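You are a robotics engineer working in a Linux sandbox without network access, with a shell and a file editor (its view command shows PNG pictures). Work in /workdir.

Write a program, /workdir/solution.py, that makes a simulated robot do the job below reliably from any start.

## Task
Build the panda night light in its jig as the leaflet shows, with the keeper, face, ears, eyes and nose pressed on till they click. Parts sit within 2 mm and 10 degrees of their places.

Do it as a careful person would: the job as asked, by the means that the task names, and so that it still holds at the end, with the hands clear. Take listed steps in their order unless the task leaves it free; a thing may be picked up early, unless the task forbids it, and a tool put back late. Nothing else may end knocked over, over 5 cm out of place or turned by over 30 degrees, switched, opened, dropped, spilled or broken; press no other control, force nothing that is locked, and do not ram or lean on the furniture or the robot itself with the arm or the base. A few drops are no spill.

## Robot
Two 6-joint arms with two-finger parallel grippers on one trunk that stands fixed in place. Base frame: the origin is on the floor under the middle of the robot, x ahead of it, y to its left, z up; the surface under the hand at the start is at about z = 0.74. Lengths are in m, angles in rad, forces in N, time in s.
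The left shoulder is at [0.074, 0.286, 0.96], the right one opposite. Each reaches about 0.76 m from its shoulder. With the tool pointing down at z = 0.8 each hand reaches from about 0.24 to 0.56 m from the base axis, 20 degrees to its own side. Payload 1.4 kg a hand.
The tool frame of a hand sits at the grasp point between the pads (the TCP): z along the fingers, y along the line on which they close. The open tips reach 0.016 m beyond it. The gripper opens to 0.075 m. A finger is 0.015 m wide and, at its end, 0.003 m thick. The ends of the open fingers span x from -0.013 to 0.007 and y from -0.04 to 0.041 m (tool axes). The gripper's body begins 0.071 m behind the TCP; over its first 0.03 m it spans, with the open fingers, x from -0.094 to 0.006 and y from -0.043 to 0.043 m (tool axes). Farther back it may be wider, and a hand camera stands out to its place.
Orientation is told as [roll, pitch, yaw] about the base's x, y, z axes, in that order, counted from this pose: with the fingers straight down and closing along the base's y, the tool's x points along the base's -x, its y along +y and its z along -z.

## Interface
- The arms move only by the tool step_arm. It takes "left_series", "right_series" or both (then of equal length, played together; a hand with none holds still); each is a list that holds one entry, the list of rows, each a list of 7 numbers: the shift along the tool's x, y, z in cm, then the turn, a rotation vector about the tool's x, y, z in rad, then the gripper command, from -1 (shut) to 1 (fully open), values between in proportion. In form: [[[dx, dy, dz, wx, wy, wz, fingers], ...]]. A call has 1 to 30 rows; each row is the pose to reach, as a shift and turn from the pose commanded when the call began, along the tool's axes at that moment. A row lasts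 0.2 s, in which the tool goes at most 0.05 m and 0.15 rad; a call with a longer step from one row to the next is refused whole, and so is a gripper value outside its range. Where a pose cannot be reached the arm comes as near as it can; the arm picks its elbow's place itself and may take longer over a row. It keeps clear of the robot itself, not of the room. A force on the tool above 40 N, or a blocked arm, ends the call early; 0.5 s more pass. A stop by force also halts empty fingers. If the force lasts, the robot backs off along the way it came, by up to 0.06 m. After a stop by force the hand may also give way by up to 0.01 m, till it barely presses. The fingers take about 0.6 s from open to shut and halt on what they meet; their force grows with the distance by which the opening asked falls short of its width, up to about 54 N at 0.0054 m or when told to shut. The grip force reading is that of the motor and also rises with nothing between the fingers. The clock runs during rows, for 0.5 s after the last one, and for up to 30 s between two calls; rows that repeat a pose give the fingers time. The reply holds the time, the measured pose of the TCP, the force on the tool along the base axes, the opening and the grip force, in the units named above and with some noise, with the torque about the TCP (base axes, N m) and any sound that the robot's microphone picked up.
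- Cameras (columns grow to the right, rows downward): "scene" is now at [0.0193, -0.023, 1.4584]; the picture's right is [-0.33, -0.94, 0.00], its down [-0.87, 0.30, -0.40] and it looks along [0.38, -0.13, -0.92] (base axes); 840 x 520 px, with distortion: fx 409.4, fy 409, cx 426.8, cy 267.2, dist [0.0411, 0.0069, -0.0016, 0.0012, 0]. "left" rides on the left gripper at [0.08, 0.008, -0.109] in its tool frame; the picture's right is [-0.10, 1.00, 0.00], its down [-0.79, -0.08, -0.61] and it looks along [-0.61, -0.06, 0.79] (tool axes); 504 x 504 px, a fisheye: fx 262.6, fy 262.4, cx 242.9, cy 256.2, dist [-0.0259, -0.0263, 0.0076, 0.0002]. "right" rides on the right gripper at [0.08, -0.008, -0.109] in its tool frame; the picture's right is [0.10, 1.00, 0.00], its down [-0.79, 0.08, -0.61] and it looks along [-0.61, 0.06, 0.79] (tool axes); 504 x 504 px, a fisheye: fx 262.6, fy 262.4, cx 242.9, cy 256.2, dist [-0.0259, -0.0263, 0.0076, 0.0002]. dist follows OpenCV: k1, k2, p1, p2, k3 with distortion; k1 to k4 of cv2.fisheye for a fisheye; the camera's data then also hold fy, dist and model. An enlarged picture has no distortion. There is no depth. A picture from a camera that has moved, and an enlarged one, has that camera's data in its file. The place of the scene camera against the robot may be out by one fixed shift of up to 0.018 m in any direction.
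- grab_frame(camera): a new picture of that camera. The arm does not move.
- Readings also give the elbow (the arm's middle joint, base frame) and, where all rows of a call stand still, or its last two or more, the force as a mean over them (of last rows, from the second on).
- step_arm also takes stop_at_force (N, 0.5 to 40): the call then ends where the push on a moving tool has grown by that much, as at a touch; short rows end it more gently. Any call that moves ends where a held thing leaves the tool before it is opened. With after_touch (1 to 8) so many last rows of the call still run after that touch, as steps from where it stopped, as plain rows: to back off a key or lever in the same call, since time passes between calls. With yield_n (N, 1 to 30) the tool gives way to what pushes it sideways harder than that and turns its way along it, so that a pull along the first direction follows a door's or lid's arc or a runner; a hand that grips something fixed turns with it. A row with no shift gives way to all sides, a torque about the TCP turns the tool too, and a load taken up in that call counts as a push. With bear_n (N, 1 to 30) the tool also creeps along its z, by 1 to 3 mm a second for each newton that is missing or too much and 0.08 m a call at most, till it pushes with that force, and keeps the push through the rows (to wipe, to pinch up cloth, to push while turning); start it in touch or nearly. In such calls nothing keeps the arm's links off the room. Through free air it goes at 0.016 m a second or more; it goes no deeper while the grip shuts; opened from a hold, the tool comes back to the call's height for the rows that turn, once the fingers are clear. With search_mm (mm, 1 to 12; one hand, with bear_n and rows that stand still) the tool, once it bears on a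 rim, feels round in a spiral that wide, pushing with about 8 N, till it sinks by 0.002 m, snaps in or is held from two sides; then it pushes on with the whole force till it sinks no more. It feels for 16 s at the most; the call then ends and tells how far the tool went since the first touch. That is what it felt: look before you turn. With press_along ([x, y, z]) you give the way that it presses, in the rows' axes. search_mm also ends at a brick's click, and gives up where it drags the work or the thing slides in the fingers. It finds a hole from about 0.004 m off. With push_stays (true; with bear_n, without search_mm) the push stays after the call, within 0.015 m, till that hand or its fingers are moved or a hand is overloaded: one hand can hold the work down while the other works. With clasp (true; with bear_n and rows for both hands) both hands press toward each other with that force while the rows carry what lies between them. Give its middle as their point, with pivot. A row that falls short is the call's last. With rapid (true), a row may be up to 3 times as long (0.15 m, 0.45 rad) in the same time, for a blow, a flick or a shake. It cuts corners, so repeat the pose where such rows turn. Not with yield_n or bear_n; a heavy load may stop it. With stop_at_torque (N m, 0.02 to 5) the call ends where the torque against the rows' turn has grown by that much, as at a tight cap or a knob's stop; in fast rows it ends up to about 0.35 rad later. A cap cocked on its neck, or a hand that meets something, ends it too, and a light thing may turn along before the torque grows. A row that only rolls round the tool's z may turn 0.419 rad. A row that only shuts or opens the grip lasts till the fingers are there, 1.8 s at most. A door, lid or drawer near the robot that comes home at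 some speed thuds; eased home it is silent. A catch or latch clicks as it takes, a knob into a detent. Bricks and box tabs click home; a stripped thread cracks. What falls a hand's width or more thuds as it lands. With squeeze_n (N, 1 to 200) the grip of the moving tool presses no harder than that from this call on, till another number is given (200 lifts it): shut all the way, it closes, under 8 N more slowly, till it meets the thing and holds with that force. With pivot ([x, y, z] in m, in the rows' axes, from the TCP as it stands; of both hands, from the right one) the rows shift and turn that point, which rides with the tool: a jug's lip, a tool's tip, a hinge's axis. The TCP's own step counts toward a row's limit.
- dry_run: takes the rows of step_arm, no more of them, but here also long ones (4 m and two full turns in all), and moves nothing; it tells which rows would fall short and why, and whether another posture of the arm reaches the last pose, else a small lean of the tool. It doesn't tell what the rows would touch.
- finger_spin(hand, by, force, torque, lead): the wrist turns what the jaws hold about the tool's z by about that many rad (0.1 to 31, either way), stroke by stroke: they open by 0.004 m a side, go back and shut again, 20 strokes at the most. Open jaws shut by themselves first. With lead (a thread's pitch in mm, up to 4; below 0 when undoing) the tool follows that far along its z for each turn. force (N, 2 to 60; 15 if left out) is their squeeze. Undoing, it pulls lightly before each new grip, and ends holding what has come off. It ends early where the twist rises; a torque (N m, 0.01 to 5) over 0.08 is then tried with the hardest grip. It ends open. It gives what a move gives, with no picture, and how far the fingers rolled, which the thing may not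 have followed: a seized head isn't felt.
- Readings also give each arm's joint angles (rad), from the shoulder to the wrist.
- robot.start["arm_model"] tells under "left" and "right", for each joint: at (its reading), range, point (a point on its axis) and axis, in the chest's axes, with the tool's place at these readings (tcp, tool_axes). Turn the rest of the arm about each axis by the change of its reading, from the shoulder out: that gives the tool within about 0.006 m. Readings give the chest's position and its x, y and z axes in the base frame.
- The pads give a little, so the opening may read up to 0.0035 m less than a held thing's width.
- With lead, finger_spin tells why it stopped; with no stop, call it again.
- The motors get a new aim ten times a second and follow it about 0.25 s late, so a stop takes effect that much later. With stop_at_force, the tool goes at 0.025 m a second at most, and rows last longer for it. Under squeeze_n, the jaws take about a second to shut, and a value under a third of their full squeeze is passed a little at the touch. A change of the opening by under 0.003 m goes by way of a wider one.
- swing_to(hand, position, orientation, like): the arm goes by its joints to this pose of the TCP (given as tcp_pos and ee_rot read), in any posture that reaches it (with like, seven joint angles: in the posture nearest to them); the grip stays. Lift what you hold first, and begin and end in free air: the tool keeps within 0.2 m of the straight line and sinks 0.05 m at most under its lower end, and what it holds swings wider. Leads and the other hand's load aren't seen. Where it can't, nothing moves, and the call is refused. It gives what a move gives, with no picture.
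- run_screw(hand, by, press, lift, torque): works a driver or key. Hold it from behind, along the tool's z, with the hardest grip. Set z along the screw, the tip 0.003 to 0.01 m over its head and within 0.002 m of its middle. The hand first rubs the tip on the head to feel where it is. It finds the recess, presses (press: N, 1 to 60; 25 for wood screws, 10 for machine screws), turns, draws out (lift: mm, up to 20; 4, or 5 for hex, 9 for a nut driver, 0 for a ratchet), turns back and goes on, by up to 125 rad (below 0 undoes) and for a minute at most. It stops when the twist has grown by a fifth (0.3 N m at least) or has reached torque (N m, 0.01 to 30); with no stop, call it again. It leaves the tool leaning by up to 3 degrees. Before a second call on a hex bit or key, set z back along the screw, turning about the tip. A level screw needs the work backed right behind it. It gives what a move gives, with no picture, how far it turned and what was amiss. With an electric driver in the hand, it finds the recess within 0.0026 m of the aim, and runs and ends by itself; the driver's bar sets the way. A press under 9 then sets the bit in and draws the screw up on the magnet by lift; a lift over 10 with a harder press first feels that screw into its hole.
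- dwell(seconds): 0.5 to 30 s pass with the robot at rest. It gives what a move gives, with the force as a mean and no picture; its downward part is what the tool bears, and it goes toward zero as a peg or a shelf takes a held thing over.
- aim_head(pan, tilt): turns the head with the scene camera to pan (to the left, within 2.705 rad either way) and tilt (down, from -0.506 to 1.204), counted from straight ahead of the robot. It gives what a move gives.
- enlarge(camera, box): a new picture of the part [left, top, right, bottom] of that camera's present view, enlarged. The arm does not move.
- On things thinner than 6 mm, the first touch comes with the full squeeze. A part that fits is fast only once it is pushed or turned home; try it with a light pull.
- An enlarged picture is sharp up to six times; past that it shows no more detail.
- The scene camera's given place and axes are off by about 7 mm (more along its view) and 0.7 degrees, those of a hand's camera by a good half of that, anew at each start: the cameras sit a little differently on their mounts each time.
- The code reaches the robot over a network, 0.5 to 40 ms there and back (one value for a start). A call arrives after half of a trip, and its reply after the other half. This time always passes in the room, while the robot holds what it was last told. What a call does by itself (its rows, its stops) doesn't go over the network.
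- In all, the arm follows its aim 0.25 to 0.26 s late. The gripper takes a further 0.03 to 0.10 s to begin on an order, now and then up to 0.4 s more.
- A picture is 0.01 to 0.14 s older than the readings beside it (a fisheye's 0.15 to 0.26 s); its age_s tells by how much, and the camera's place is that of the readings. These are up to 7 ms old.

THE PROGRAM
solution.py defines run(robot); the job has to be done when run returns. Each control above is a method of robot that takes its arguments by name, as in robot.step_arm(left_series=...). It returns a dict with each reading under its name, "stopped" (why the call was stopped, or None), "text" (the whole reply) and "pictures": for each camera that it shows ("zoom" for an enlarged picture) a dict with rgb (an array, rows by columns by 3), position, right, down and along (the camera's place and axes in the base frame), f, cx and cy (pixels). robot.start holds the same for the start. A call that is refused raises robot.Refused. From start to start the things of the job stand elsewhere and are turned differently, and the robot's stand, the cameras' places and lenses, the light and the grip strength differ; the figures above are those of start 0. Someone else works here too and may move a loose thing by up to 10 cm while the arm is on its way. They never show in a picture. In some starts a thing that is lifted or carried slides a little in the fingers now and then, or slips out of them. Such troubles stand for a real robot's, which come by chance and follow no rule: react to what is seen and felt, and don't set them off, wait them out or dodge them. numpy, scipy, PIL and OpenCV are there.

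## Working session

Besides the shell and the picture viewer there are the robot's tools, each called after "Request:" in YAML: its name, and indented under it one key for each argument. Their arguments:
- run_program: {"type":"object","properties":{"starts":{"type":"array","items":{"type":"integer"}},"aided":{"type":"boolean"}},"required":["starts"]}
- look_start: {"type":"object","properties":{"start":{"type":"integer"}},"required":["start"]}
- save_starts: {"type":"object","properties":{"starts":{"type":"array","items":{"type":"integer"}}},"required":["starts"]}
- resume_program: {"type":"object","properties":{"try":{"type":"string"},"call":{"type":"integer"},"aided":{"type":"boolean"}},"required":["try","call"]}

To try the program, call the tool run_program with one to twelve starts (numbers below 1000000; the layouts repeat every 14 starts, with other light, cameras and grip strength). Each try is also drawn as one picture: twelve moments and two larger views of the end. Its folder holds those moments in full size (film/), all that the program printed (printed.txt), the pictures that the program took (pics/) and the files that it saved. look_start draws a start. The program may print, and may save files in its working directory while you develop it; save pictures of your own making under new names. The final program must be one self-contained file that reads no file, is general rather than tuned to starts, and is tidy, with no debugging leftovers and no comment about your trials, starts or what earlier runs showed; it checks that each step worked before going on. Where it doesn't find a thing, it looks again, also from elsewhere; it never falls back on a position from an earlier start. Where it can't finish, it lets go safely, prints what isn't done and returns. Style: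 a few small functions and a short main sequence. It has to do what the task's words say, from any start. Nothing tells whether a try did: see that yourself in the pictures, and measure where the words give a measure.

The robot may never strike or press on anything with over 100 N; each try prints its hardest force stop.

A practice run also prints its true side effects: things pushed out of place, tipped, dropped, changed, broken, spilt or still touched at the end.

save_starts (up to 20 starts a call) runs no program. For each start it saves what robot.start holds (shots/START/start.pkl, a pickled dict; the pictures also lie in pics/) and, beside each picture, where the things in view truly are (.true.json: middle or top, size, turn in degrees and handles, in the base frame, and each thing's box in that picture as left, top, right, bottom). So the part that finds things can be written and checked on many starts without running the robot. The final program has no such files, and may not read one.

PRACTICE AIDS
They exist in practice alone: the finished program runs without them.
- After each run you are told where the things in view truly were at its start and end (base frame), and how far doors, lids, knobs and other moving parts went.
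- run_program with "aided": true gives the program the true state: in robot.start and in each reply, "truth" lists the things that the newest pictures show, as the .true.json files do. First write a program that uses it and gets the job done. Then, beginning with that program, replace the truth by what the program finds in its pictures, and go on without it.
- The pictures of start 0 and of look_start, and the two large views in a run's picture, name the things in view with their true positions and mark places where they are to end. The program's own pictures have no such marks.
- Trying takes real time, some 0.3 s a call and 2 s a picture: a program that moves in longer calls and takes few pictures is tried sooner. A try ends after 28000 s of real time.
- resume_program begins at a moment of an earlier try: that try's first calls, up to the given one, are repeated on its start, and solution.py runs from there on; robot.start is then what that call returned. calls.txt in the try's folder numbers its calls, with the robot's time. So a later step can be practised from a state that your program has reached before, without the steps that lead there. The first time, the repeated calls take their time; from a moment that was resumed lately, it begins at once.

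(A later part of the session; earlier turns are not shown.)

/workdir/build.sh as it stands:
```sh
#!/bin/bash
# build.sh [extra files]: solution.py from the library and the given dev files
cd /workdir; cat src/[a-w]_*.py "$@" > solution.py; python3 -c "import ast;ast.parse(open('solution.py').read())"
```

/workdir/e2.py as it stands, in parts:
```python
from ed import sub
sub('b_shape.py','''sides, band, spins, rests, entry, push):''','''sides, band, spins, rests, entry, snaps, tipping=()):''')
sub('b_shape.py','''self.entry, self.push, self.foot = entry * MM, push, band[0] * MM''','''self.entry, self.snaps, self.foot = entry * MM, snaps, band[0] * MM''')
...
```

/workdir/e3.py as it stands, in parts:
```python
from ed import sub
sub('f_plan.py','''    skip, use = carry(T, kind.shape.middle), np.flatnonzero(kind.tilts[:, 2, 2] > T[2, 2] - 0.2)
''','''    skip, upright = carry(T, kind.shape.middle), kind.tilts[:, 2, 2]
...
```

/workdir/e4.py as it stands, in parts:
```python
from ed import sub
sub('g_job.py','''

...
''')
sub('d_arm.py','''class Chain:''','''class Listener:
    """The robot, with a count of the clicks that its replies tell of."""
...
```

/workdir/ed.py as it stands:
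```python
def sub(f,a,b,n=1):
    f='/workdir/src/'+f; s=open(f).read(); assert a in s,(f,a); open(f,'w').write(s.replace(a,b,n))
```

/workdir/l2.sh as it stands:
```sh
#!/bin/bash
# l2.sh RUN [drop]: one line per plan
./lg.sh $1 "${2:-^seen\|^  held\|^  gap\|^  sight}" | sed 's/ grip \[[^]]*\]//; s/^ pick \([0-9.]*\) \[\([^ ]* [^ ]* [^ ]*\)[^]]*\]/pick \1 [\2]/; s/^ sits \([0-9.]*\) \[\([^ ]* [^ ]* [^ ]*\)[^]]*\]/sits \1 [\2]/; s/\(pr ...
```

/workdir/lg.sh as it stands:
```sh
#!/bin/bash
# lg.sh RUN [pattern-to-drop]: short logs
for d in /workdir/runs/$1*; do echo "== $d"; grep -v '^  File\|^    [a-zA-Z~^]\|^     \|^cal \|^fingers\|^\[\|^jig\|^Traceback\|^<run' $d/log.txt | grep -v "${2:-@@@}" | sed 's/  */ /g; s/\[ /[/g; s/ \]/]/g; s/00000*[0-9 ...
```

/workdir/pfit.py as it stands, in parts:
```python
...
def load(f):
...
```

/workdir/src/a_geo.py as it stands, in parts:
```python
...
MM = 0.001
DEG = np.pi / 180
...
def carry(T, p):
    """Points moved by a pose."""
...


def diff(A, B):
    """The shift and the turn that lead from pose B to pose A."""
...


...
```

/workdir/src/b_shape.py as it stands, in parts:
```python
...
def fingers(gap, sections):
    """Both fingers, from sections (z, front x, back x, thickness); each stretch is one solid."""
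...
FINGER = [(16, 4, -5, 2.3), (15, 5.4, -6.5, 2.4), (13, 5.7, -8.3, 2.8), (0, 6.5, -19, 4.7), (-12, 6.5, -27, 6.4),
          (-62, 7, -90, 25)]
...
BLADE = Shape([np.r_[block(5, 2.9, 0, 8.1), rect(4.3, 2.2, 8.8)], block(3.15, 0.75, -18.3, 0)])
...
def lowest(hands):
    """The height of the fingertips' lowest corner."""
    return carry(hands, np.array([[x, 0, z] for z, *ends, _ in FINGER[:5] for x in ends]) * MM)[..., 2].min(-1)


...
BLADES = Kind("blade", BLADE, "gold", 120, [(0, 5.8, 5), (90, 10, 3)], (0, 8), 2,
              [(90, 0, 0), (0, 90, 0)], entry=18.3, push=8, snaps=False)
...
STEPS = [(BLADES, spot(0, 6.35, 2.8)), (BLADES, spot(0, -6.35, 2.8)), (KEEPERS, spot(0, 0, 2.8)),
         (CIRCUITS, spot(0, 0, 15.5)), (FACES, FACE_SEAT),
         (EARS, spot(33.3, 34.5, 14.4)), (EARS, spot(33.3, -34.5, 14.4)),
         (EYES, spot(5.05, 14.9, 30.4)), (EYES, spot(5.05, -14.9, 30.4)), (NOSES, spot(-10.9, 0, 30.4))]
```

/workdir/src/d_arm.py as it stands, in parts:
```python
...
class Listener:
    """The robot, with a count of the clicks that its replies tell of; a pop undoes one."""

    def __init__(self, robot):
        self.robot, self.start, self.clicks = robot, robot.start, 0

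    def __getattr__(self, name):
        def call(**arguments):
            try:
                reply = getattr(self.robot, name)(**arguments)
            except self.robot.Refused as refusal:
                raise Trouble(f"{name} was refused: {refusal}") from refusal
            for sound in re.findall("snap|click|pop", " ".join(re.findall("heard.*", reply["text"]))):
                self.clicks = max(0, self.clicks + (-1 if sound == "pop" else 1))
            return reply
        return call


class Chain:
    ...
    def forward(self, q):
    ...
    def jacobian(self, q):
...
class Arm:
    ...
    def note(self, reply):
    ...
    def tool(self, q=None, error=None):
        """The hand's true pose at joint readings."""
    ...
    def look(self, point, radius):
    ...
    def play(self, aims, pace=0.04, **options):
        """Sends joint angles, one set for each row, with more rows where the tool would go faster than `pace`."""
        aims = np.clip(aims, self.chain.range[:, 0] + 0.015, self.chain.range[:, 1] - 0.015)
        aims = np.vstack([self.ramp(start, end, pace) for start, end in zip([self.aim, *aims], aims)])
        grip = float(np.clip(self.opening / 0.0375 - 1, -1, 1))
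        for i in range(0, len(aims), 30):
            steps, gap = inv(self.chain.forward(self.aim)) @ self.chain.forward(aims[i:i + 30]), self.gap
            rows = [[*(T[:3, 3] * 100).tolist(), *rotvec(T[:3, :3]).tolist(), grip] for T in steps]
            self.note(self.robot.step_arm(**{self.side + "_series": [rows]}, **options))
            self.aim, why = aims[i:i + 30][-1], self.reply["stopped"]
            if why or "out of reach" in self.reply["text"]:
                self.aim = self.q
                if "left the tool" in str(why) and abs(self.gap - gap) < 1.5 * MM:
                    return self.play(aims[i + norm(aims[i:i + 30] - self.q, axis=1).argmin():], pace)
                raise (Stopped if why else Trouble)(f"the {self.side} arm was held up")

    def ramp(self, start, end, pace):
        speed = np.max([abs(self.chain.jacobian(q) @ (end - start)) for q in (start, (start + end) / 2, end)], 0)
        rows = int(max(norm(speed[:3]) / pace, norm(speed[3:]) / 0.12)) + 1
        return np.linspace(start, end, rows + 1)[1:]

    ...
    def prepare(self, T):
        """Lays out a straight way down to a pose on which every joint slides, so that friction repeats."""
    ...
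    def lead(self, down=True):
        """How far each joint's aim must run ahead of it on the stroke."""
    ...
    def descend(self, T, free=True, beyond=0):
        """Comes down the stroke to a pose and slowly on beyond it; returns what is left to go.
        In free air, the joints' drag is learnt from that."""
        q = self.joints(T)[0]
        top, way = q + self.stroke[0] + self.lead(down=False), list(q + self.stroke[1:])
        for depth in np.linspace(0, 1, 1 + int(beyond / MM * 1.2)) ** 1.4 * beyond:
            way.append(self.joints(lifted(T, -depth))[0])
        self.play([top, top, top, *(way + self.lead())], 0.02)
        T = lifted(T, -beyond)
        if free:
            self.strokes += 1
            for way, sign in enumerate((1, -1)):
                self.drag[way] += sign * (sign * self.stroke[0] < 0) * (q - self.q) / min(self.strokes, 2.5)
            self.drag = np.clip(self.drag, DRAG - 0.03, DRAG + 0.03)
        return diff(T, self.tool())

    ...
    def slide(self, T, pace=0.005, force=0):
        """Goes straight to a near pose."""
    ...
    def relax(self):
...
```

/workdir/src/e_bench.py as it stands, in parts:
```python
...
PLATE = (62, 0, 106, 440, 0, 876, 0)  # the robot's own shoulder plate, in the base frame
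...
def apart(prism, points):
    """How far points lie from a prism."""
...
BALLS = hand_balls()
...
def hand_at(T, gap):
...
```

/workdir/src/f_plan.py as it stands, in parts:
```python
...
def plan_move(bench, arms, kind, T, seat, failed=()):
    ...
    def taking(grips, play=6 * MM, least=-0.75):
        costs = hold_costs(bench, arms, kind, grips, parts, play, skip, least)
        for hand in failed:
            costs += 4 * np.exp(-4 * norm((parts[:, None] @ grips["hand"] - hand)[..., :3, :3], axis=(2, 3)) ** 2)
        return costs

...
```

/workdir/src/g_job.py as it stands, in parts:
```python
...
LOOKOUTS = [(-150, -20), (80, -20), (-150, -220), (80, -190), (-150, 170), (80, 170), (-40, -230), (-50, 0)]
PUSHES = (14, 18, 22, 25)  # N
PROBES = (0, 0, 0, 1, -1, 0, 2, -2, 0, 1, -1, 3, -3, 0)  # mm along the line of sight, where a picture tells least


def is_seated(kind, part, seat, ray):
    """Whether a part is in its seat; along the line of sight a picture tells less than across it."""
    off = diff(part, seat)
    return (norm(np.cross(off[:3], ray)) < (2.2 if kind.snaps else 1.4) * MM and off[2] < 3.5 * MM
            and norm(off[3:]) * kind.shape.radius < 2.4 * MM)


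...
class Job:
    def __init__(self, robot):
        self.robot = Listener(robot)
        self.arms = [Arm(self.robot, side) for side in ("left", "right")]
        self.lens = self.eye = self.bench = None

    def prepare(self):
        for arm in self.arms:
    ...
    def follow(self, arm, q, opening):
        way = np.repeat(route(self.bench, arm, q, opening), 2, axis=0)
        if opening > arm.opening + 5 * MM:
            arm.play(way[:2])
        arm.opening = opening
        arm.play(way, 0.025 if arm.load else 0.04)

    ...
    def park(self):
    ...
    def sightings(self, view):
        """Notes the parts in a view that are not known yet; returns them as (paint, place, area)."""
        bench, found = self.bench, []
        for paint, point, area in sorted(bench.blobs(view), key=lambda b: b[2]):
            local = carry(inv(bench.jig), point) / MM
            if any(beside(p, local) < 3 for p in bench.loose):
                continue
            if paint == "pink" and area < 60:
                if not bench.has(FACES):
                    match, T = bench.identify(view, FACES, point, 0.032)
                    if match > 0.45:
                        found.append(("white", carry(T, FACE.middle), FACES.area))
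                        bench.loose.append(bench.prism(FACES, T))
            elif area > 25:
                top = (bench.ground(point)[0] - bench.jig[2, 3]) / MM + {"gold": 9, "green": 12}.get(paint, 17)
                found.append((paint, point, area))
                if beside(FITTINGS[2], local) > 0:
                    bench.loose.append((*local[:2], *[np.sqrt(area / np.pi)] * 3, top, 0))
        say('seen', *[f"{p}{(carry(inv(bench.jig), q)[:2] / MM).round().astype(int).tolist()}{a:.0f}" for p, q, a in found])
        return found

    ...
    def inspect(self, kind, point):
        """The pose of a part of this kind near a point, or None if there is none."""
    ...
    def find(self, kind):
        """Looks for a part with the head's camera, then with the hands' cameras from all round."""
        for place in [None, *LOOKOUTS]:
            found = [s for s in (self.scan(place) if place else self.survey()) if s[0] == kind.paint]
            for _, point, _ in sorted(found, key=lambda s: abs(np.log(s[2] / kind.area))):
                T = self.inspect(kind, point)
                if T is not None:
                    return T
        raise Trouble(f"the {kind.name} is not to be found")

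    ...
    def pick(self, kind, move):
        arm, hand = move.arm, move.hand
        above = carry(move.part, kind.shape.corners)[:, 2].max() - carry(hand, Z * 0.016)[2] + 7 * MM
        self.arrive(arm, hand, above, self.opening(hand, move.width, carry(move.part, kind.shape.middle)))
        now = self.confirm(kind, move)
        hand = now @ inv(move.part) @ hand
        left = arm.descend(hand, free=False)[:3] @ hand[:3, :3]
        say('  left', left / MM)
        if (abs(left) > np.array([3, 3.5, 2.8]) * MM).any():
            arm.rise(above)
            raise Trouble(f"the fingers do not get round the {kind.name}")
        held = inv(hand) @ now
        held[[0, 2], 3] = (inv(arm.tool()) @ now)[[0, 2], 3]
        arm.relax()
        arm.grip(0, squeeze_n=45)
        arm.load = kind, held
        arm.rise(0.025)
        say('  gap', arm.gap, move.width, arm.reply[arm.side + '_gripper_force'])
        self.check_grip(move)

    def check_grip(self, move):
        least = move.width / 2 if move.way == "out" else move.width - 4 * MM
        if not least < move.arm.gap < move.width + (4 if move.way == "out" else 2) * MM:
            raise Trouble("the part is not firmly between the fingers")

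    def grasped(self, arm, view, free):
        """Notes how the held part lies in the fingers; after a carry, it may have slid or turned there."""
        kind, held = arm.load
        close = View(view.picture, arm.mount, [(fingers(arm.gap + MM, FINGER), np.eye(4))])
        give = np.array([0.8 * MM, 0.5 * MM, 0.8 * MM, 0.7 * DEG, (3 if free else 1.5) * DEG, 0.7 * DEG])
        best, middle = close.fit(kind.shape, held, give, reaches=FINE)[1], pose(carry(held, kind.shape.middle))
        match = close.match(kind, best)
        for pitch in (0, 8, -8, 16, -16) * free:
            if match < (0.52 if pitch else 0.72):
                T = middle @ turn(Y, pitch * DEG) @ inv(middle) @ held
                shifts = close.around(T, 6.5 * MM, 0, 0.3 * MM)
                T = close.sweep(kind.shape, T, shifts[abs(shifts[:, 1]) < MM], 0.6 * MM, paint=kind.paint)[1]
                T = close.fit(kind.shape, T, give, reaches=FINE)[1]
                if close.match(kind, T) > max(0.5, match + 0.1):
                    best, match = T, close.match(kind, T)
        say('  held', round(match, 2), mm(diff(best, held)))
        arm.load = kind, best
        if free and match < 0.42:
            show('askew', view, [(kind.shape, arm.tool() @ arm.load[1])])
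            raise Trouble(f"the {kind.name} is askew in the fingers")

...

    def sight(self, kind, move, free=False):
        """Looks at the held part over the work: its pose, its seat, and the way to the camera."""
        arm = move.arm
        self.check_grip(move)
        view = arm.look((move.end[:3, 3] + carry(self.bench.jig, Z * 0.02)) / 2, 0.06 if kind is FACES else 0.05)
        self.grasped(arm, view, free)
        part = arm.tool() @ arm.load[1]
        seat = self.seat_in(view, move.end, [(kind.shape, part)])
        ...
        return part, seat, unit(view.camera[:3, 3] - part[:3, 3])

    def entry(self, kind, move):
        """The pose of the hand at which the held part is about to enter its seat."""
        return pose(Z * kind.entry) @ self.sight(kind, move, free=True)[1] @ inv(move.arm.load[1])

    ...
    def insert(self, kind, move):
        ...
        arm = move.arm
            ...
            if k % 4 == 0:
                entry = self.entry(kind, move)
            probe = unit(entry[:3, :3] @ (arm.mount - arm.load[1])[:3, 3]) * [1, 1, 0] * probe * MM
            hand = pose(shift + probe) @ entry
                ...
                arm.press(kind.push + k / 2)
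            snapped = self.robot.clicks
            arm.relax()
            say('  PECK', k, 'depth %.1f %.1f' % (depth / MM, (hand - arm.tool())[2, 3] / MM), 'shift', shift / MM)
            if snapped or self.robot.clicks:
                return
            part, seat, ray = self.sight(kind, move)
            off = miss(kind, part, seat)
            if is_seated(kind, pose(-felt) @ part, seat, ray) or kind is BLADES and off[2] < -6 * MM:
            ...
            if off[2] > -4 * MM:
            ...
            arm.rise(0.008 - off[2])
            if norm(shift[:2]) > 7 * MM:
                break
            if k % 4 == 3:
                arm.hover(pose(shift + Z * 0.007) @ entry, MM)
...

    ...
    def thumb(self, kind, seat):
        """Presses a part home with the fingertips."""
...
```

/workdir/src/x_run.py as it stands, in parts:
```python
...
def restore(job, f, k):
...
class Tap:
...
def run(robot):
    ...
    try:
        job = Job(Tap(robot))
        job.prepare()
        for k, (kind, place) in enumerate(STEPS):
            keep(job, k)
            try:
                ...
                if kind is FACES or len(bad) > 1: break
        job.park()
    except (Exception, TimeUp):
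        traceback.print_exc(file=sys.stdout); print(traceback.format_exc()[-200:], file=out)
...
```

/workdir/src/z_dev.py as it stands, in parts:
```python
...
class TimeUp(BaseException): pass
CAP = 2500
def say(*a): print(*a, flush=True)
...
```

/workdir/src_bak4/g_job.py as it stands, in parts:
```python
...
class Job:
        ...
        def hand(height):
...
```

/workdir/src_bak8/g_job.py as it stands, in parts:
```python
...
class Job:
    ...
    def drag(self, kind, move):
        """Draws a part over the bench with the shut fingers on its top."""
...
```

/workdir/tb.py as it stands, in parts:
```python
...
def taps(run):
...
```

View /workdir/m.png

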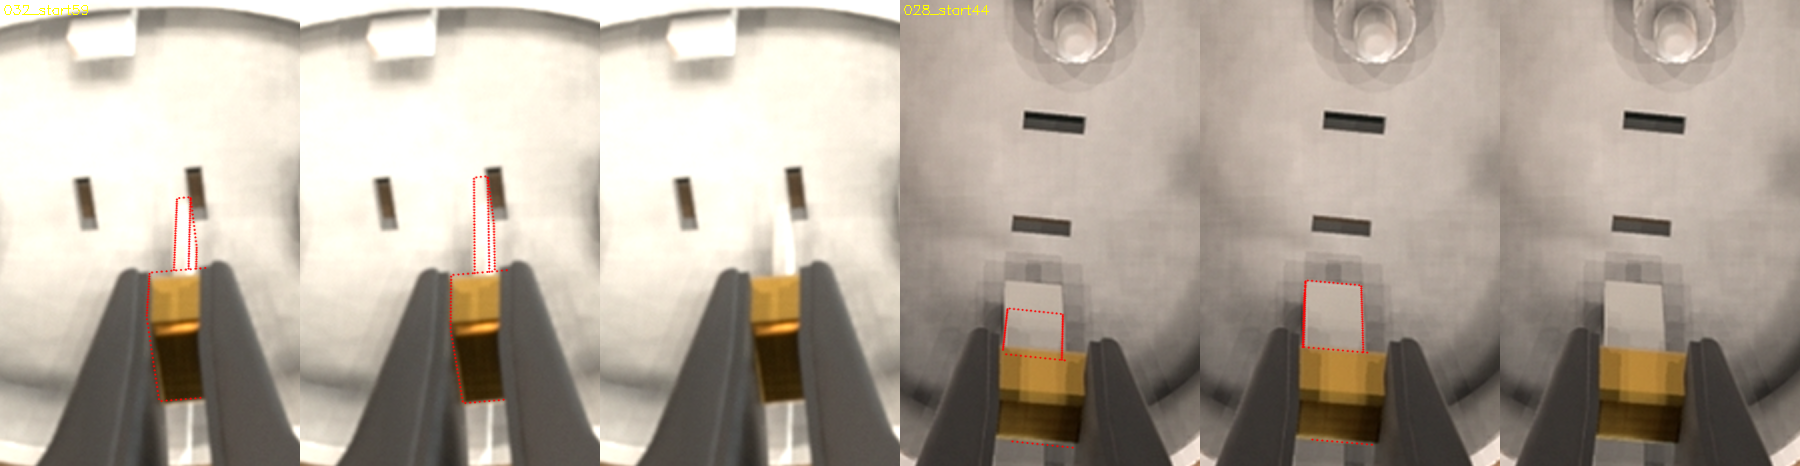

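```bash
cd /workdir; cat > e5.py <<'E'
from ed import sub
# fence
sub('d_arm.py','''        aims = np.vstack([self.ramp(start, end, pace) for start, end in zip([self.aim, *aims], aims)])
''','''        aims = np.vstack([self.ramp(start, end, pace) for start, end in zip([self.aim, *aims], aims)])
        aims = np.array([self.fenced(aim) for aim in aims])
''')
sub('d_arm.py','''    def ramp(self, start, end, pace):
''','''    def fenced(self, aim):
        """The robot takes no aim with the fingers too near its own front, so there the wrist lags behind."""
        balls = hand_at(self.chain.forward(aim), max(self.gap, self.opening))
        lack = (BALLS[:, 3] - apart(PLATE, balls / MM))[BALLS[:, 2] > -50].max() - 0.5
        if lack < 0:
            return aim
        lever = self.chain.jacobian(aim)[0] * [0, 0, 0, 1, 1, 0]
        return aim + lever / (lever @ lever) * min(lack, 14) * MM

    def ramp(self, start, end, pace):
''')
sub('d_arm.py','''            self.strokes += 1
            for way, sign in enumerate((1, -1)):
                self.drag[way] += sign * (sign * self.stroke[0] < 0) * (q - self.q) / min(self.strokes, 2.5)
''','''            self.strokes, short = self.strokes + 1, self.aim - self.lead() - self.q
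            for way, sign in enumerate((1, -1)):
                self.drag[way] += sign * (sign * self.stroke[0] < 0) * short / min(self.strokes, 2.5)
''')
sub('g_job.py','''        if opening > arm.opening + 5 * MM:
            arm.play(way[:2])
''','''        if abs(opening - arm.opening) > 5 * MM:
            arm.opening = min(opening, arm.opening)
            arm.play(way[:2])
''')
# pick
sub('g_job.py','''        left = arm.descend(hand, free=False)[:3] @ hand[:3, :3]
        say('  left', left / MM)
        if (abs(left) > np.array([3, 3.5, 2.8]) * MM).any():
''','''        if norm(arm.descend(hand, free=False)[:2]) > 2.5 * MM:
            say('  slide', diff(hand, arm.tool())[:3] / MM)
            arm.slide(hand)
        left = diff(hand, arm.tool())[:3] @ hand[:3, :3] / MM
        say('  left', left)
        if (abs(left - Z) > (3.5, 3.5, 4)).any():
''')
sub('g_job.py','''        self.check_grip(move)

    def check_grip''','''        self.check_grip(move)
        if kind is BLADES and move.way == "seat":  # its bright stem shows better here than in the white shell
            self.grasped(arm, arm.look(carry(arm.tool() @ held, BLADE.middle), 0.05), PITCHES)

    def check_grip''')
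sub('g_job.py','''    def grasped(self, arm, view, free):
        """Notes how the held part lies in the fingers; after a carry, it may have slid or turned there."""
''','''    def grasped(self, arm, view, pitches):
        """Notes how the held part lies in the fingers. If it may have slid there, these turns are tried too."""
''')
sub('g_job.py','(3 if free else 1.5) * DEG','(3 if any(pitches) else 1.5) * DEG')
sub('g_job.py','for pitch in (0, 8, -8, 16, -16) * free:','for pitch in pitches:')
sub('g_job.py','if free and match < 0.42:','if any(pitches) and match < 0.42:')
sub('g_job.py','def sight(self, kind, move, free=False):','def sight(self, kind, move, pitches=()):')
sub('g_job.py','self.grasped(arm, view, free)','self.grasped(arm, view, pitches)')
sub('g_job.py','''    def entry(self, kind, move):''','''    def entry(self, kind, move, pitches=PITCHES):''')
sub('g_job.py','self.sight(kind, move, free=True)[1]','self.sight(kind, move, pitches)[1]')
sub('g_job.py','''                entry = self.entry(kind, move)
''','''                entry = self.entry(kind, move, (0,) if kind is BLADES and k < 8 else PITCHES)
''')
sub('g_job.py','''PUSHES = (14, 18, 22, 25)  # N
''','''PUSHES = (14, 18, 22, 25)  # N
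PITCHES = (0, 8, -8, 16, -16)  # degrees by which a part may have turned between the pads
''')
sub('g_job.py','''            if norm(shift[:2]) > 7 * MM:
                break
''','''            if norm(shift[:2]) > 7 * MM:
                shift = felt
''')
sub('g_job.py','''    """Whether a part is in its seat; along the line of sight a picture tells less than across it."""
    off = diff(part, seat)
    return (norm(np.cross(off[:3], ray)) < (2.2 if kind.snaps else 1.4) * MM and off[2] < 3.5 * MM
            and norm(off[3:]) * kind.shape.radius < 2.4 * MM)
''','''    """Whether a part is in its seat, but for the click; along the line of sight a picture tells less than across it."""
    off = diff(part, seat)
    across = np.cross(off[:3] - Z * np.clip(off[2], 0, 2 * MM) * kind.snaps, ray)
    return (norm(across) < (2 if kind.snaps else 1.4) * MM and off[2] < 3.5 * MM
            and norm(off[3:]) * kind.shape.radius < 2.4 * MM)
''')
sub('f_plan.py','costs += 4 * np.exp(-4 *','costs += 8 * np.exp(-4 *')
sub('b_shape.py','''    """The height of the fingertips' lowest corner."""
    return carry(hands, np.array([[x, 0, z] for z, *ends, _ in FINGER[:5] for x in ends]) * MM)[..., 2].min(-1)
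''','''    """The height of the fingertips' lowest corner; one more point gives their sloping backs some room."""
    corners = [[x, 0, z] for z, *ends, _ in FINGER[:5] for x in ends] + [[-37, 0, -10]]
    return carry(hands, np.array(corners) * MM)[..., 2].min(-1)
''')
# memory of places in vain
sub('g_job.py','''        self.lens = self.eye = self.bench = None
''','''        self.lens = self.eye = self.bench = None
        self.in_vain = []
''')
sub('g_job.py','''                T = self.inspect(kind, point)
                if T is not None:
                    return T
        raise Trouble''','''                if not any(k is kind and norm(point - p) < 8 * MM for k, p in self.in_vain):
                    T = self.inspect(kind, point)
                    if T is not None:
                        return T
                    self.in_vain.append((kind, point))
        self.in_vain = []
        raise Trouble''')
sub('g_job.py','elif area > 25:','elif area > (100 if paint == "black" else 25):')
E
PYTHONPATH=. python3 e5.py; cat src/x_data.py | head; grep -l restore src*/x_*.py old/* 2>/dev/null | head; python3 - <<'E'
import pickle
for run,k in (('032_start42',6),('032_start63',8),('032_start55',8)):
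    t=pickle.load(open(f'/workdir/runs/{run}/state{k}.pkl','rb'))['time']; print(run,t)
E
grep -n " 635.6\| 63[0-9]\.[0-9]" runs/032_start42/calls.txt | head -5; sed -n 1,3p runs/032_start42/calls.txt
```

```text
def run(robot):
    A = {s: Arm(robot, s) for s in ('left','right')}
    for s, y in (('left',.4),('right',-.4)): A[s].swing(A[s].joints(pose([.2,y,1.02],DOWN))[0])
    robot.aim_head(pan=0, tilt=0.98); r = robot.grab_frame(camera='scene'); p = r['pictures']['scene']; v = View(p, camera_pose(p))
    sc, T = v.sweep(JIG, pose([.44,0,.772]), grid(span(.2,.004),span(.25,.004),[0]), 4*MM)
    out = dict(full=p, T=T, truth=robot.start['truth']+r['truth'], zooms=[])
    for x, y, rad in [(-35,0,.18),(0,0,.08)] + [(x,y,.085) for x in(-110,20) for y in(-190,0,190)]+[(110,y,.085) for y in(-190,0,190)]:
        out['zooms'].append(enlarge(robot, 'scene', p, carry(inv(v.camera), carry(T, np.array([x,y,-20])*MM)), rad))
    pickle.dump(out, open('log.pkl','wb'))
src/x_run.py
src_bak7/x_run.py
src_bak8/x_run.py
src_bak9/x_run.py
032_start42 661.2
032_start63 1087.2
032_start55 1830.8
230:230 634.9 s step_arm
231:231 635.6 s swing_to
1 1.6 s swing_to
2 2.8 s swing_to
3 3.9 s aim_head
```

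```bash
cd /workdir; cat > e5.py <<'E'
from ed import sub
sub('x_run.py','''        job = Job(Tap(robot))
        job.prepare()
        for k, (kind, place) in enumerate(STEPS):
''','''        tap, first = Tap(robot), 0
        if robot.start.get('time', 1) > 0:
            import glob
            s = os.getcwd().split('start')[-1].split('_')[0]; tap.start = pickle.load(open(f'/workdir/shots/{s}/start.pkl', 'rb'))
            job = Job(tap); now = robot.start['time']
            f = min(glob.glob(f'/workdir/runs/*_start{s}/state*.pkl'), key=lambda f: abs(pickle.load(open(f, 'rb'))['time'] - now))
            first = int(f[-5]); restore(job, f, first); say('resumed', f, now)
            for arm in job.arms: arm.note(robot.start)
        else:
            job = Job(tap)
            job.prepare()
        for k, (kind, place) in list(enumerate(STEPS))[first:]:
''')
E
PYTHONPATH=. python3 e5.py; sed -i 's/^CAP = 2500/CAP = 3200/' src/z_dev.py; ./build.sh src/z_dev.py src/x_run.py; grep " 661.2 " runs/032_start42/calls.txt; grep " 1087.2 \| 816.5 " runs/032_start63/calls.txt;  grep " 1830.8 " runs/032_start55/calls.txt; python3 -c "
import pickle
print(pickle.load(open('/workdir/runs/032_start63/state7.pkl','rb'))['time'])"; timeout 550 python3 t33.py a0 n0 e7 e13b f3 e11
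```

```text
239 661.2 s step_arm
295 816.5 s step_arm
374 1087.2 s step_arm
578 1830.8 s step_arm
816.5
a0 r mat 51 take16 lean23 w22 roll0 >179 36s | r mat 53 take17 lean22 w22 roll0 >179 41s
n0 r seat 14 take6 lean23 w12 roll0 >1 2s | r seat 18 take10 lean22 w12 roll-0 >1 13s
e7 r seat 14 take5 lean30 w16 roll-0 >1 14s | r seat 14 take5 lean29 w16 roll0 >1 1s
e13b l out 32 take10 lean30 w18 roll-20 >1 4s | l out 38 take7 lean29 w18 roll-20 >1 4s
f3 r out 17 take3 lean25 w66 roll-0 >1 8s | r out 17 take2 lean25 w66 roll-0 >1 7s
e11 r out 51 takeinf lean53 w16 roll0 >1 7s | r out 62 takeinf lean49 w18 roll20 >1 6s
```

Request:
save_starts:
  starts: [42,55,63]

```text
shots/42: start.pkl, pics/000_scene.true.json, pics/000_right.true.json, pics/000_left.true.json
shots/55: start.pkl, pics/000_scene.true.json, pics/000_right.true.json, pics/000_left.true.json
shots/63: start.pkl, pics/000_scene.true.json, pics/000_right.true.json, pics/000_left.true.json
```

Request:
resume_program:
  try: "032_start42"
  call: 239
  aided: true

```text
start 42: the program ran to its end; ended at 1523 s after 261 calls; force stops 0; side effects: none; picture: runs/035_start42/film.png
truly, at the start (base frame, m): green circuit board middle [0.265, 0.075, 0.766], turned -90.0 degrees; flat mains blade middle [0.345, 0.079, 0.766], turned -90.0 degrees; flat mains blade middle [0.345, 0.041, 0.766], turned -90.0 degrees; orange pin keeper middle [0.249, -0.008, 0.758], turned -142.0 degrees; white panda face middle [0.384, -0.246, 0.76], turned -127.0 degrees; black panda ear middle [0.384, 0.089, 0.761], turned -133.0 degrees; black panda ear middle [0.179, -0.32, 0.748], turned 116.0 degrees; panda eye middle [0.248, -0.108, 0.759], turned -79.0 degrees; panda eye middle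 [0.23, -0.054, 0.759], turned 138.0 degrees; pink panda nose middle [0.179, -0.052, 0.747], turned -41.0 degrees; night light back shell middle [0.341, -0.055, 0.783], turned -90.0 degrees; night light work board middle [0.3, -0.055, 0.759], turned -90.0 degrees; pink outlet face middle [0.29, -0.365, 0.758], turned -90.0 degrees; brass contact strip middle [0.35, -0.4, 0.761], turned -90.0 degrees; brass contact strip middle [0.39, -0.4, 0.761], turned -90.0 degrees; pink outlet face middle [0.29, -0.43, 0.758], turned -90.0 degrees
truly, at the end (base frame, m): green circuit board middle [0.335, -0.055, 0.793], turned -93.0 degrees; flat mains blade middle [0.335, -0.061, 0.77], turned -93.0 degrees; orange pin keeper middle [0.335, -0.055, 0.781], turned -92.0 degrees; white panda face middle [0.335, -0.055, 0.795], turned -92.0 degrees; black panda ear middle [0.37, -0.022, 0.789], turned -33.0 degrees; black panda ear middle [0.367, -0.091, 0.789], turned -129.0 degrees; panda eye middle [0.339, -0.07, 0.804], turned -138.0 degrees; panda eye middle [0.341, -0.04, 0.804], turned 60.0 degrees; pink panda nose middle [0.324, -0.054, 0.804], turned 28.0 degrees; pink outlet face middle [0.227, -0.43, 0.758], turned -90.0 degrees; black shade ring middle [0.26, 0.345, 0.758], turned -90.0 degrees; round white bulb middle [0.257, 0.245, 0.791], turned -90.0 degrees; pink outlet face middle [0.29, -0.43, 0.758], turned -90.0 degrees; pink outlet face middle [0.29, -0.365, 0.758], turned -90.0 degrees; brass contact strip middle [0.35, -0.4, 0.761], turned -90.0 degrees; shaded lamp work board middle [0.325, 0.46, 0.757], turned -90.0 degrees
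not in: []
```

```bash
cd /workdir; ls runs | tail -3; ./l2.sh 035_start42 '^  held\|^  gap\|^  sight\|press\|PECK' | cut -c1-520
```

```text
032_start63
033_start0
035_start42
== /workdir/runs/035_start42;resumed /workdir/runs/032_start42/state6.pkl 661.2;seen black[-129, -276]125 black[-123, -235]178 black[-104, 0]207;inspect eye 0.91 [-107.08 3.18 -14.74] tilt 0;inspect eye 0.45 [-129.74 -224.86 -26.42] tilt 44;inspect eye 0.42 [-118.47 -238.3 -26.44] tilt 44;inspect eye 0.52 [-110.61 -231.45 -26.69] tilt 44;inspect eye 0.4 [-141.27 -270.25 -26.28] tilt 44;inspect ear 0.35 [-143.4 -272.42 -26.14] tilt 0;seen pink[-153, 2]67 black[-84, -56]311 black[-149, -267]345;inspect ear 0.8 [-152.
PLAN ear 42.4 right mat [22.45 22.5] 0.022 180 t 789.8;pick 0.91 [-7.78 -1.43 0.71] 0.0255;left [0.68 0.83 -0.6];inspect ear 0.77 [2.65 -96.92 -9.64] tilt 180
PLAN ear 25.4 right mat [44.9 37.5] 0.022 97 t 877.4;pick 0.87 [-3.06 -0.48 -0.02] 0.027;left [-0.13 0.63 0.07];inspect ear 0.9 [30.75 -145.08 -9.09] tilt 90
PLAN ear 10.9 right mat [22.61 34.5] 0.022 33 t 961.1;pick 0.96 [0.57 0.12 -0.39] 0.031;left [-0.49 0.01 0.17];inspect ear 0.75 [33.59 -140.88 -14.57] tilt 33
PLAN ear 1.1 right seat [18.03 15.] 0.022 0 t 1045.1;pick 0.89 [-1.02 -1.58 1.32] 0.031;left [0.23 0.02 0.56];sits 0.88 [0.53 0.36 1.03];thumb right [-0.07 0.08 -0.99] [-3.03 0.8 1.35 -0.11 0.03 -0.55];left [0.15 0.48 -4.27];snap;DONE ear 1 1153.7;seen black[-103, 0]213;inspect eye 0.89 [-107.11 2.99 -14.7] tilt 0
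PLAN eye 2.0 right seat [0.26 0.26] 0.016 0 t 1159.2;pick 0.99 [0.33 -1.27 0.31] 0.032;left [0.12 0.14 -0.13];snap;DONE eye 1 1252.7;seen;seen black[-84, -56]338;inspect eye 1.0 [-89.51 -52.68 -14.11] tilt 0
PLAN eye 4.3 right seat [15.02 15.] 0.016 0 t 1277.2;pick 0.98 [0.96 -1.43 0.37] 0.021;left [-0.16 -0.43 0.36];snap;DONE eye 1 1357.3;seen;seen;seen pink[-159, 2]204;inspect nose 0.86 [-156.71 1.37 -26.1] tilt 0
PLAN nose 13.5 right seat [22.61 22.5] 0.012 0 t 1386.7;pick 0.92 [-0.03 0.91 0.68] 0.019;left [0.62 0.62 1.33];snap;pop;pop;sits 0.78 [-0.86 -0.5 0.2];thumb left [0. 0. -1.] [-2.08 2.83 0.38 0.97 -0.76 -2.93];snap;left [-0.24 0.22 -5.65];DONE nose 1 1488.5;
```

Request:
resume_program:
  try: "032_start63"
  call: 374
  aided: true

```text
start 63: the program ran to its end; ended at 1296 s after 70 calls; force stops 0; side effects: none; picture: runs/036_start63/film.png
truly, at the start (base frame, m): green circuit board middle [0.365, 0.025, 0.766], turned -90.0 degrees; orange pin keeper middle [0.337, -0.048, 0.758], turned 179.0 degrees; white panda face middle [0.472, -0.282, 0.76], turned 36.0 degrees; black panda ear middle [0.35, -0.108, 0.761], turned -26.0 degrees; black panda ear middle [0.278, -0.236, 0.748], turned -43.0 degrees; panda eye middle [0.292, 0.008, 0.747], turned 135.0 degrees; panda eye middle [0.383, -0.379, 0.746], turned 123.0 degrees; pink panda nose middle [0.317, -0.31, 0.759], turned -60.0 degrees; round white bulb middle [0.357, 0.195, 0.791], turned -90.0 degrees; pink outlet face middle [0.39, -0.415, 0.758], turned -90.0 degrees; night light back shell middle [0.441, -0.105, 0.783], turned -90.0 degrees; night light work board middle [0.4, -0.105, 0.759], turned -90.0 degrees; pink outlet face middle [0.327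, -0.48, 0.758], turned -90.0 degrees; pink outlet face middle [0.39, -0.48, 0.758], turned -90.0 degrees; brass contact strip middle [0.45, -0.45, 0.761], turned -90.0 degrees; brass contact strip middle [0.49, -0.45, 0.761], turned -90.0 degrees
truly, at the end (base frame, m): green circuit board middle [0.435, -0.105, 0.793], turned -88.0 degrees; orange pin keeper middle [0.435, -0.105, 0.781], turned -88.0 degrees; white panda face middle [0.435, -0.105, 0.795], turned -89.0 degrees; black panda ear middle [0.468, -0.069, 0.789], turned 49.0 degrees; black panda ear middle [0.469, -0.138, 0.789], turned -11.0 degrees; panda eye middle [0.44, -0.09, 0.804], turned -28.0 degrees; panda eye middle [0.44, -0.12, 0.804], turned 169.0 degrees; pink panda nose middle [0.424, -0.105, 0.804], turned -26.0 degrees; pink outlet face middle [0.327, -0.48, 0.758], turned -90.0 degrees; pink outlet face middle [0.39, -0.415, 0.758], turned -90.0 degrees; black shade ring middle [0.36, 0.295, 0.758], turned -90.0 degrees; pink outlet face middle [0.39, -0.48, 0.758], turned -90.0 degrees; round white bulb middle [0.357, 0.195, 0.791], turned -90.0 degrees; shaded lamp work board middle [0.425, 0.41, 0.757], turned -90.0 degrees; brass contact strip middle [0.45, -0.45, 0.761], turned -90.0 degrees; lamp plinth middle [0.475, 0.41, 0.769], turned -90.0 degrees
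not in: []
```

```bash
cd /workdir; awk '/PLAN nose/,0' runs/035_start42/log.txt | sed 's/  */ /g' | cut -c1-130 | tail -22; ./l2.sh 036_start63 '^seen\|^  held\|^  gap\|^  sight\|press' | cut -c1-400; python3 - <<'E'
from tb import taps
tm=0
for n,a,r,t,c in taps('035_start42'):
    tm=r.get('time',tm)
    if 1455<tm<1492 and n=='step_arm' and 'right_series' in a: print(round(tm,1),len(a['right_series'][0]),round(a['right_series'][0][-1][-1],2),r['right_tcp_pos'],r['right_contact_force'],r['right_finger_gap'],[l for l in r['text'].split('\n') if 'heard' in l])
E
```

```text
PLAN nose 13.5 right seat lean [22.61 22.5 ] grip [-2.16 0. 18.04] 0.012 endtilt 0 t 1386.7
 pick 0.92 [-0.03 0.91 0.68 0.16 0.51 0.18] 0.019
 left [0.62 0.62 1.33]
 gap 0.0105 0.012 38.8
 held 0.72 [ 0. 0. -0.07 -0.03 -0. -0.01]
 sight [0.89 0.89] seat [-0.67 -1.52 1.25 -0.01 -0.89 -1.04] part [ 1.25 1.62 11.76 -0.23 0.69 1.12]
 held 0.73 [ 0.01 0.01 -0.01 -0.11 -0.05 -0.04]
 sight [0.89 0.89] seat [-1.27 -1.08 1.77 0.45 -0.7 -1.1 ] part [ 1.69 -2.49 5.32 -1.08 -0.82 0.41]
 held 0.72 [ 0.02 0.01 -0.06 0. -0.05 0. ]
 sight [0.9 0.9] seat [-0.81 -1.59 1.28 -0.58 -1.64 -0.63] part [1.34 0.92 9.94 0.57 1.32 0.41]
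 text 1478.1 heard: snap
 press 6.0 z 817.8 [-0.5, -0.5, 8.4]
 PECK 0 depth 4.7 4.5 shift [-0.05 0.09 -0.63]
 text 1480.0 heard: pop
 text 1481.1 heard: pop
 sits 0.78 [-0.86 -0.5 0.2 -0.77 0.1 0.1 ]
 thumb left [ 0. 0. -1.] [-2.08 2.83 0.38 0.97 -0.76 -2.93]
 text 1514.0 heard: snap
 left [-0.24 0.22 -5.65]
DONE nose 1 1488.5
== /workdir/runs/036_start63;resumed /workdir/runs/032_start63/state8.pkl 1087.2;inspect eye 0.87 [-55.28 -273.4 -26.62] tilt 44
PLAN eye 15.4 right seat [29.77 30.] 0.016 0 t 1099.5;pick 0.89 [-1.74 -2.09 0.42] 0.023;left [0.04 -0.01 3.35];snap;PECK 0 depth 5.5 4.8 shift [0.98 0.08 -0.56];DONE eye 1 1198.7;inspect nose 0.91 [-122.76 -202.96 -14.08] tilt 0
PLAN nose 1.7 right seat [0.29 0.26] 0.012 0 t 1209.5;pick 0.92 [0.89 -0.98 0.19] 0.028;left [-0.3 -0.08 -0.34];snap;PECK 0 depth 5.3 4.5 shift [0.59 0.49 -1.32];DONE nose 1 1290.2;
1456.3 26 -1.0 [0.316, -0.0504, 0.8286] [-1.4, 0.8, 3.5] 0.0105 []
1457.2 2 -1.0 [0.3163, -0.0504, 0.8295] [-0.7, 0.7, 1.5] 0.0105 []
1459.0 4 -1.0 [0.3154, -0.0515, 0.8399] [0.0, 0.3, -2.3] 0.0105 []
1460.7 6 -1.0 [0.3205, -0.0505, 0.8563] [-1.0, -2.0, -1.4] 0.0105 []
1464.6 17 -1.0 [0.3234, -0.0477, 0.835] [-1.4, 0.4, 1.4] 0.0105 []
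1469.0 19 -1.0 [0.3232, -0.0482, 0.8338] [-0.5, 1.3, 1.8] 0.0105 []
1476.0 30 -1.0 [0.3225, -0.0493, 0.8243] [-0.5, 0.8, 4.1] 0.0105 []
1476.8 1 -1.0 [0.3226, -0.0493, 0.8242] [-1.9, 0.8, 4.3] 0.0105 []
1478.1 4 -1.0 [0.3212, -0.0483, 0.8228] [-0.5, -0.5, 8.4] 0.0105 ['heard: snap']
1479.0 2 -1.0 [0.3221, -0.0488, 0.8244] [-0.3, -0.3, 1.0] 0.0105 []
1480.0 2 -1.0 [0.3221, -0.049, 0.8248] [0.2, 1.6, 3.0] 0.0105 ['heard: pop']
1481.1 3 -0.57 [0.3205, -0.0498, 0.8257] [0.9, 0.4, 0.4] 0.0154 ['heard: pop']
1483.0 7 -0.57 [0.3197, -0.0495, 0.8493] [0.0, -0.3, -1.7] 0.0154 []
1487.8 21 -0.57 [0.2038, -0.4039, 1.0212] [2.1, -0.3, 2.2] 0.0154 []
```

```bash
cd /workdir; for f in runs/0[23]*/log.txt; do if grep -q "heard: .*pop" $f; then echo $f; grep -a "PLAN\|heard" $f | sed 's/ *text //; s/heard: //; s/^PLAN \([a-z]*\).*/|\1/' | tr '\n' ' ' | grep -o "|[a-z]* [^|]*pop[^|]*"; fi; done; grep -ah "heard" runs/0[23]*/log.txt | sed 's/.*heard//' | sort | uniq -c
```

```text
runs/025_start5/log.txt
|circuit 597.1 pop 
runs/027_start33/log.txt
|eye 995.3 snap 996.4 pop 1000.0 snap 1001.1 pop 1034.2 snap 
|eye 1135.7 snap 1136.6 pop 1140.1 snap 1141.2 pop 1142.3 snap 
|nose 1220.6 snap 1222.7 pop 1255.7 snap 
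runs/027_start36/log.txt
|eye 1085.3 snap 1086.5 pop 1090.2 snap 1091.5 pop 1123.2 snap 
runs/028_start40/log.txt
|eye 1059.2 snap 1061.2 pop 1099.6 snap 
runs/028_start46/log.txt
|eye 1160.2 snap 1161.3 pop 1163.0 snap 
runs/030_start41/log.txt
|eye 1758.6 snap 1759.8 pop 1813.8 snap 
runs/032_start42/log.txt
|eye 1673.9 snap 1674.6 pop 1678.2 snap 
runs/035_start42/log.txt
|nose 1478.1 snap 1480.0 pop 1481.1 pop 1514.0 snap 
     14 : pop
    101 : snap
      3 : thud
```

```bash
cd /workdir; grep -a -B14 -A6 "597.1" runs/025_start5/log.txt | sed 's/  */ /g' | cut -c1-130
```

```text
 down [-3.45 -1.42 -6.85 -0.44 0.52 -0.01] [ 3. 6. 18. -12. -0. 3.]
 down [ 0.17 0.06 -1.1 -0.22 0.33 0.01] [ -0. 11. -15. 12. -1. -1.]
 pick 0.66 [ 0.46 -1.53 0.82 -1.24 -1.56 -0.39] 0.0181
 down [ 0.09 0.73 -0.86 0.04 0.03 0.06] [ 1. 4. -5. 0. -1. -0.]
 gap 0.0127 0.0131 39.0
 down [ 3.05 0.69 5.33 0.13 -0.71 -0.14] [ -1. -6. -10. 5. 6. 2.]
 down [-0.23 0.33 0.47 0.02 0.1 -0.03] [ 0. 1. -3. 4. -1. 1.]
 held 0.67 [-0.13 0.01 -0.4 -0.05 0.83 0.18]
 sight [0.58 0.73] seat [ 0.21 -0.27 -0. ] part [-0.94 0.38 12.57 -0.14 0.48 -0.48] 1.9
 down [-0.11 0.53 -3.26 -0.04 -0.04 -0.07] [ 2. -9. -10. 19. 1. 3.]
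 press 8 z 812.8 [1.2, 1.4, 10.6]
 PECK 0 depth 6.0 6.1 shift [0. 0. 0.]
 held 0.83 [ 0.12 -0.1 -0.32 0.62 -0.69 0.55]
 sight [0.55 0.71] seat [-0.93 1.48 0.59] part [-0.49 -0.17 -0.78 1.22 -0.11 -0.63] 2.5
 text 597.1 heard: pop
 sits 0.76 [ 0.21 -0.47 0.28 6.59 -0.74 -1.08]
DONE circuit board 0 598.9
seen white[16, -109]4000 pink[-126, -194]144 black[-60, 78]175 black[-114, -150]192 black[-39, 196]347 black[-161, -147]433
inspect right face [1.03] [ 17.19 -107.84 -21.73] tilt 0
PLAN face 2.0 right seat lean [0.3 0.26] grip [-1. 0. 20.6] 0.06 endtilt 0 t 614.7
 down [-0.4 0.36 -1.67 0.19 0.32 0.06] [-1. 5. -3. 1. -5. -2.]
```

```bash
cd /workdir; cat > e5.py <<'E'
from ed import sub
sub('g_job.py','''            snapped = self.robot.clicks
            arm.relax()
            say('  PECK', k, 'depth %.1f %.1f' % (depth / MM, (hand - arm.tool())[2, 3] / MM), 'shift', shift / MM)
            if snapped or self.robot.clicks:
                return
''','''            say('  PECK', k, 'depth %.1f %.1f' % (depth / MM, (hand - arm.tool())[2, 3] / MM), 'shift', shift / MM)
            if self.robot.clicks:
                return
            arm.relax()
''')
sub('g_job.py','''        arm.relax()
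        kind, held = arm.load
''','''        kind, held = arm.load
        if not (kind.round and self.robot.clicks):  # a peg would pop out again as the arm springs back
            arm.relax()
''')
sub('d_arm.py','''    """The robot, with a count of the clicks that its replies tell of; a pop undoes one."""
''','''    """The robot, with a count of the clicks that its replies tell of; a pop undoes one, or an earlier part's."""
''')
sub('d_arm.py','self.robot, self.start, self.clicks = robot, robot.start, 0','self.robot, self.start, self.clicks, self.loosened = robot, robot.start, 0, False')
sub('d_arm.py','''                self.clicks = max(0,''','''                self.loosened |= sound == "pop" and not self.clicks
                self.clicks = max(0,''')
open('src/g_job.py','a').write('''
    def tighten(self):
        """Presses the ears, the eyes and the nose once more, if one of them may have popped out."""
        for kind, seat in self.bench.built:
            if kind.round and self.robot.loosened:
                self.robot.clicks = 0
                self.thumb(kind, seat)
''')
sub('x_run.py','''        job.park()
''','''        job.tighten(); job.park()
''')
E
PYTHONPATH=. python3 e5.py; tail -12 src/g_job.py; ./build.sh src/z_dev.py src/x_run.py
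```

```text
            except Trouble as trouble:
                say('TROUBLE', trouble)
                T, failed, troubled = None, failed + [move.hand if move else np.eye(4)], True
            if len(failed) > 3: break
        raise Trouble(f"the {kind.name} is not in")

    def tighten(self):
        """Presses the ears, the eyes and the nose once more, if one of them may have popped out."""
        for kind, seat in self.bench.built:
            if kind.round and self.robot.loosened:
                self.robot.clicks = 0
                self.thumb(kind, seat)
```

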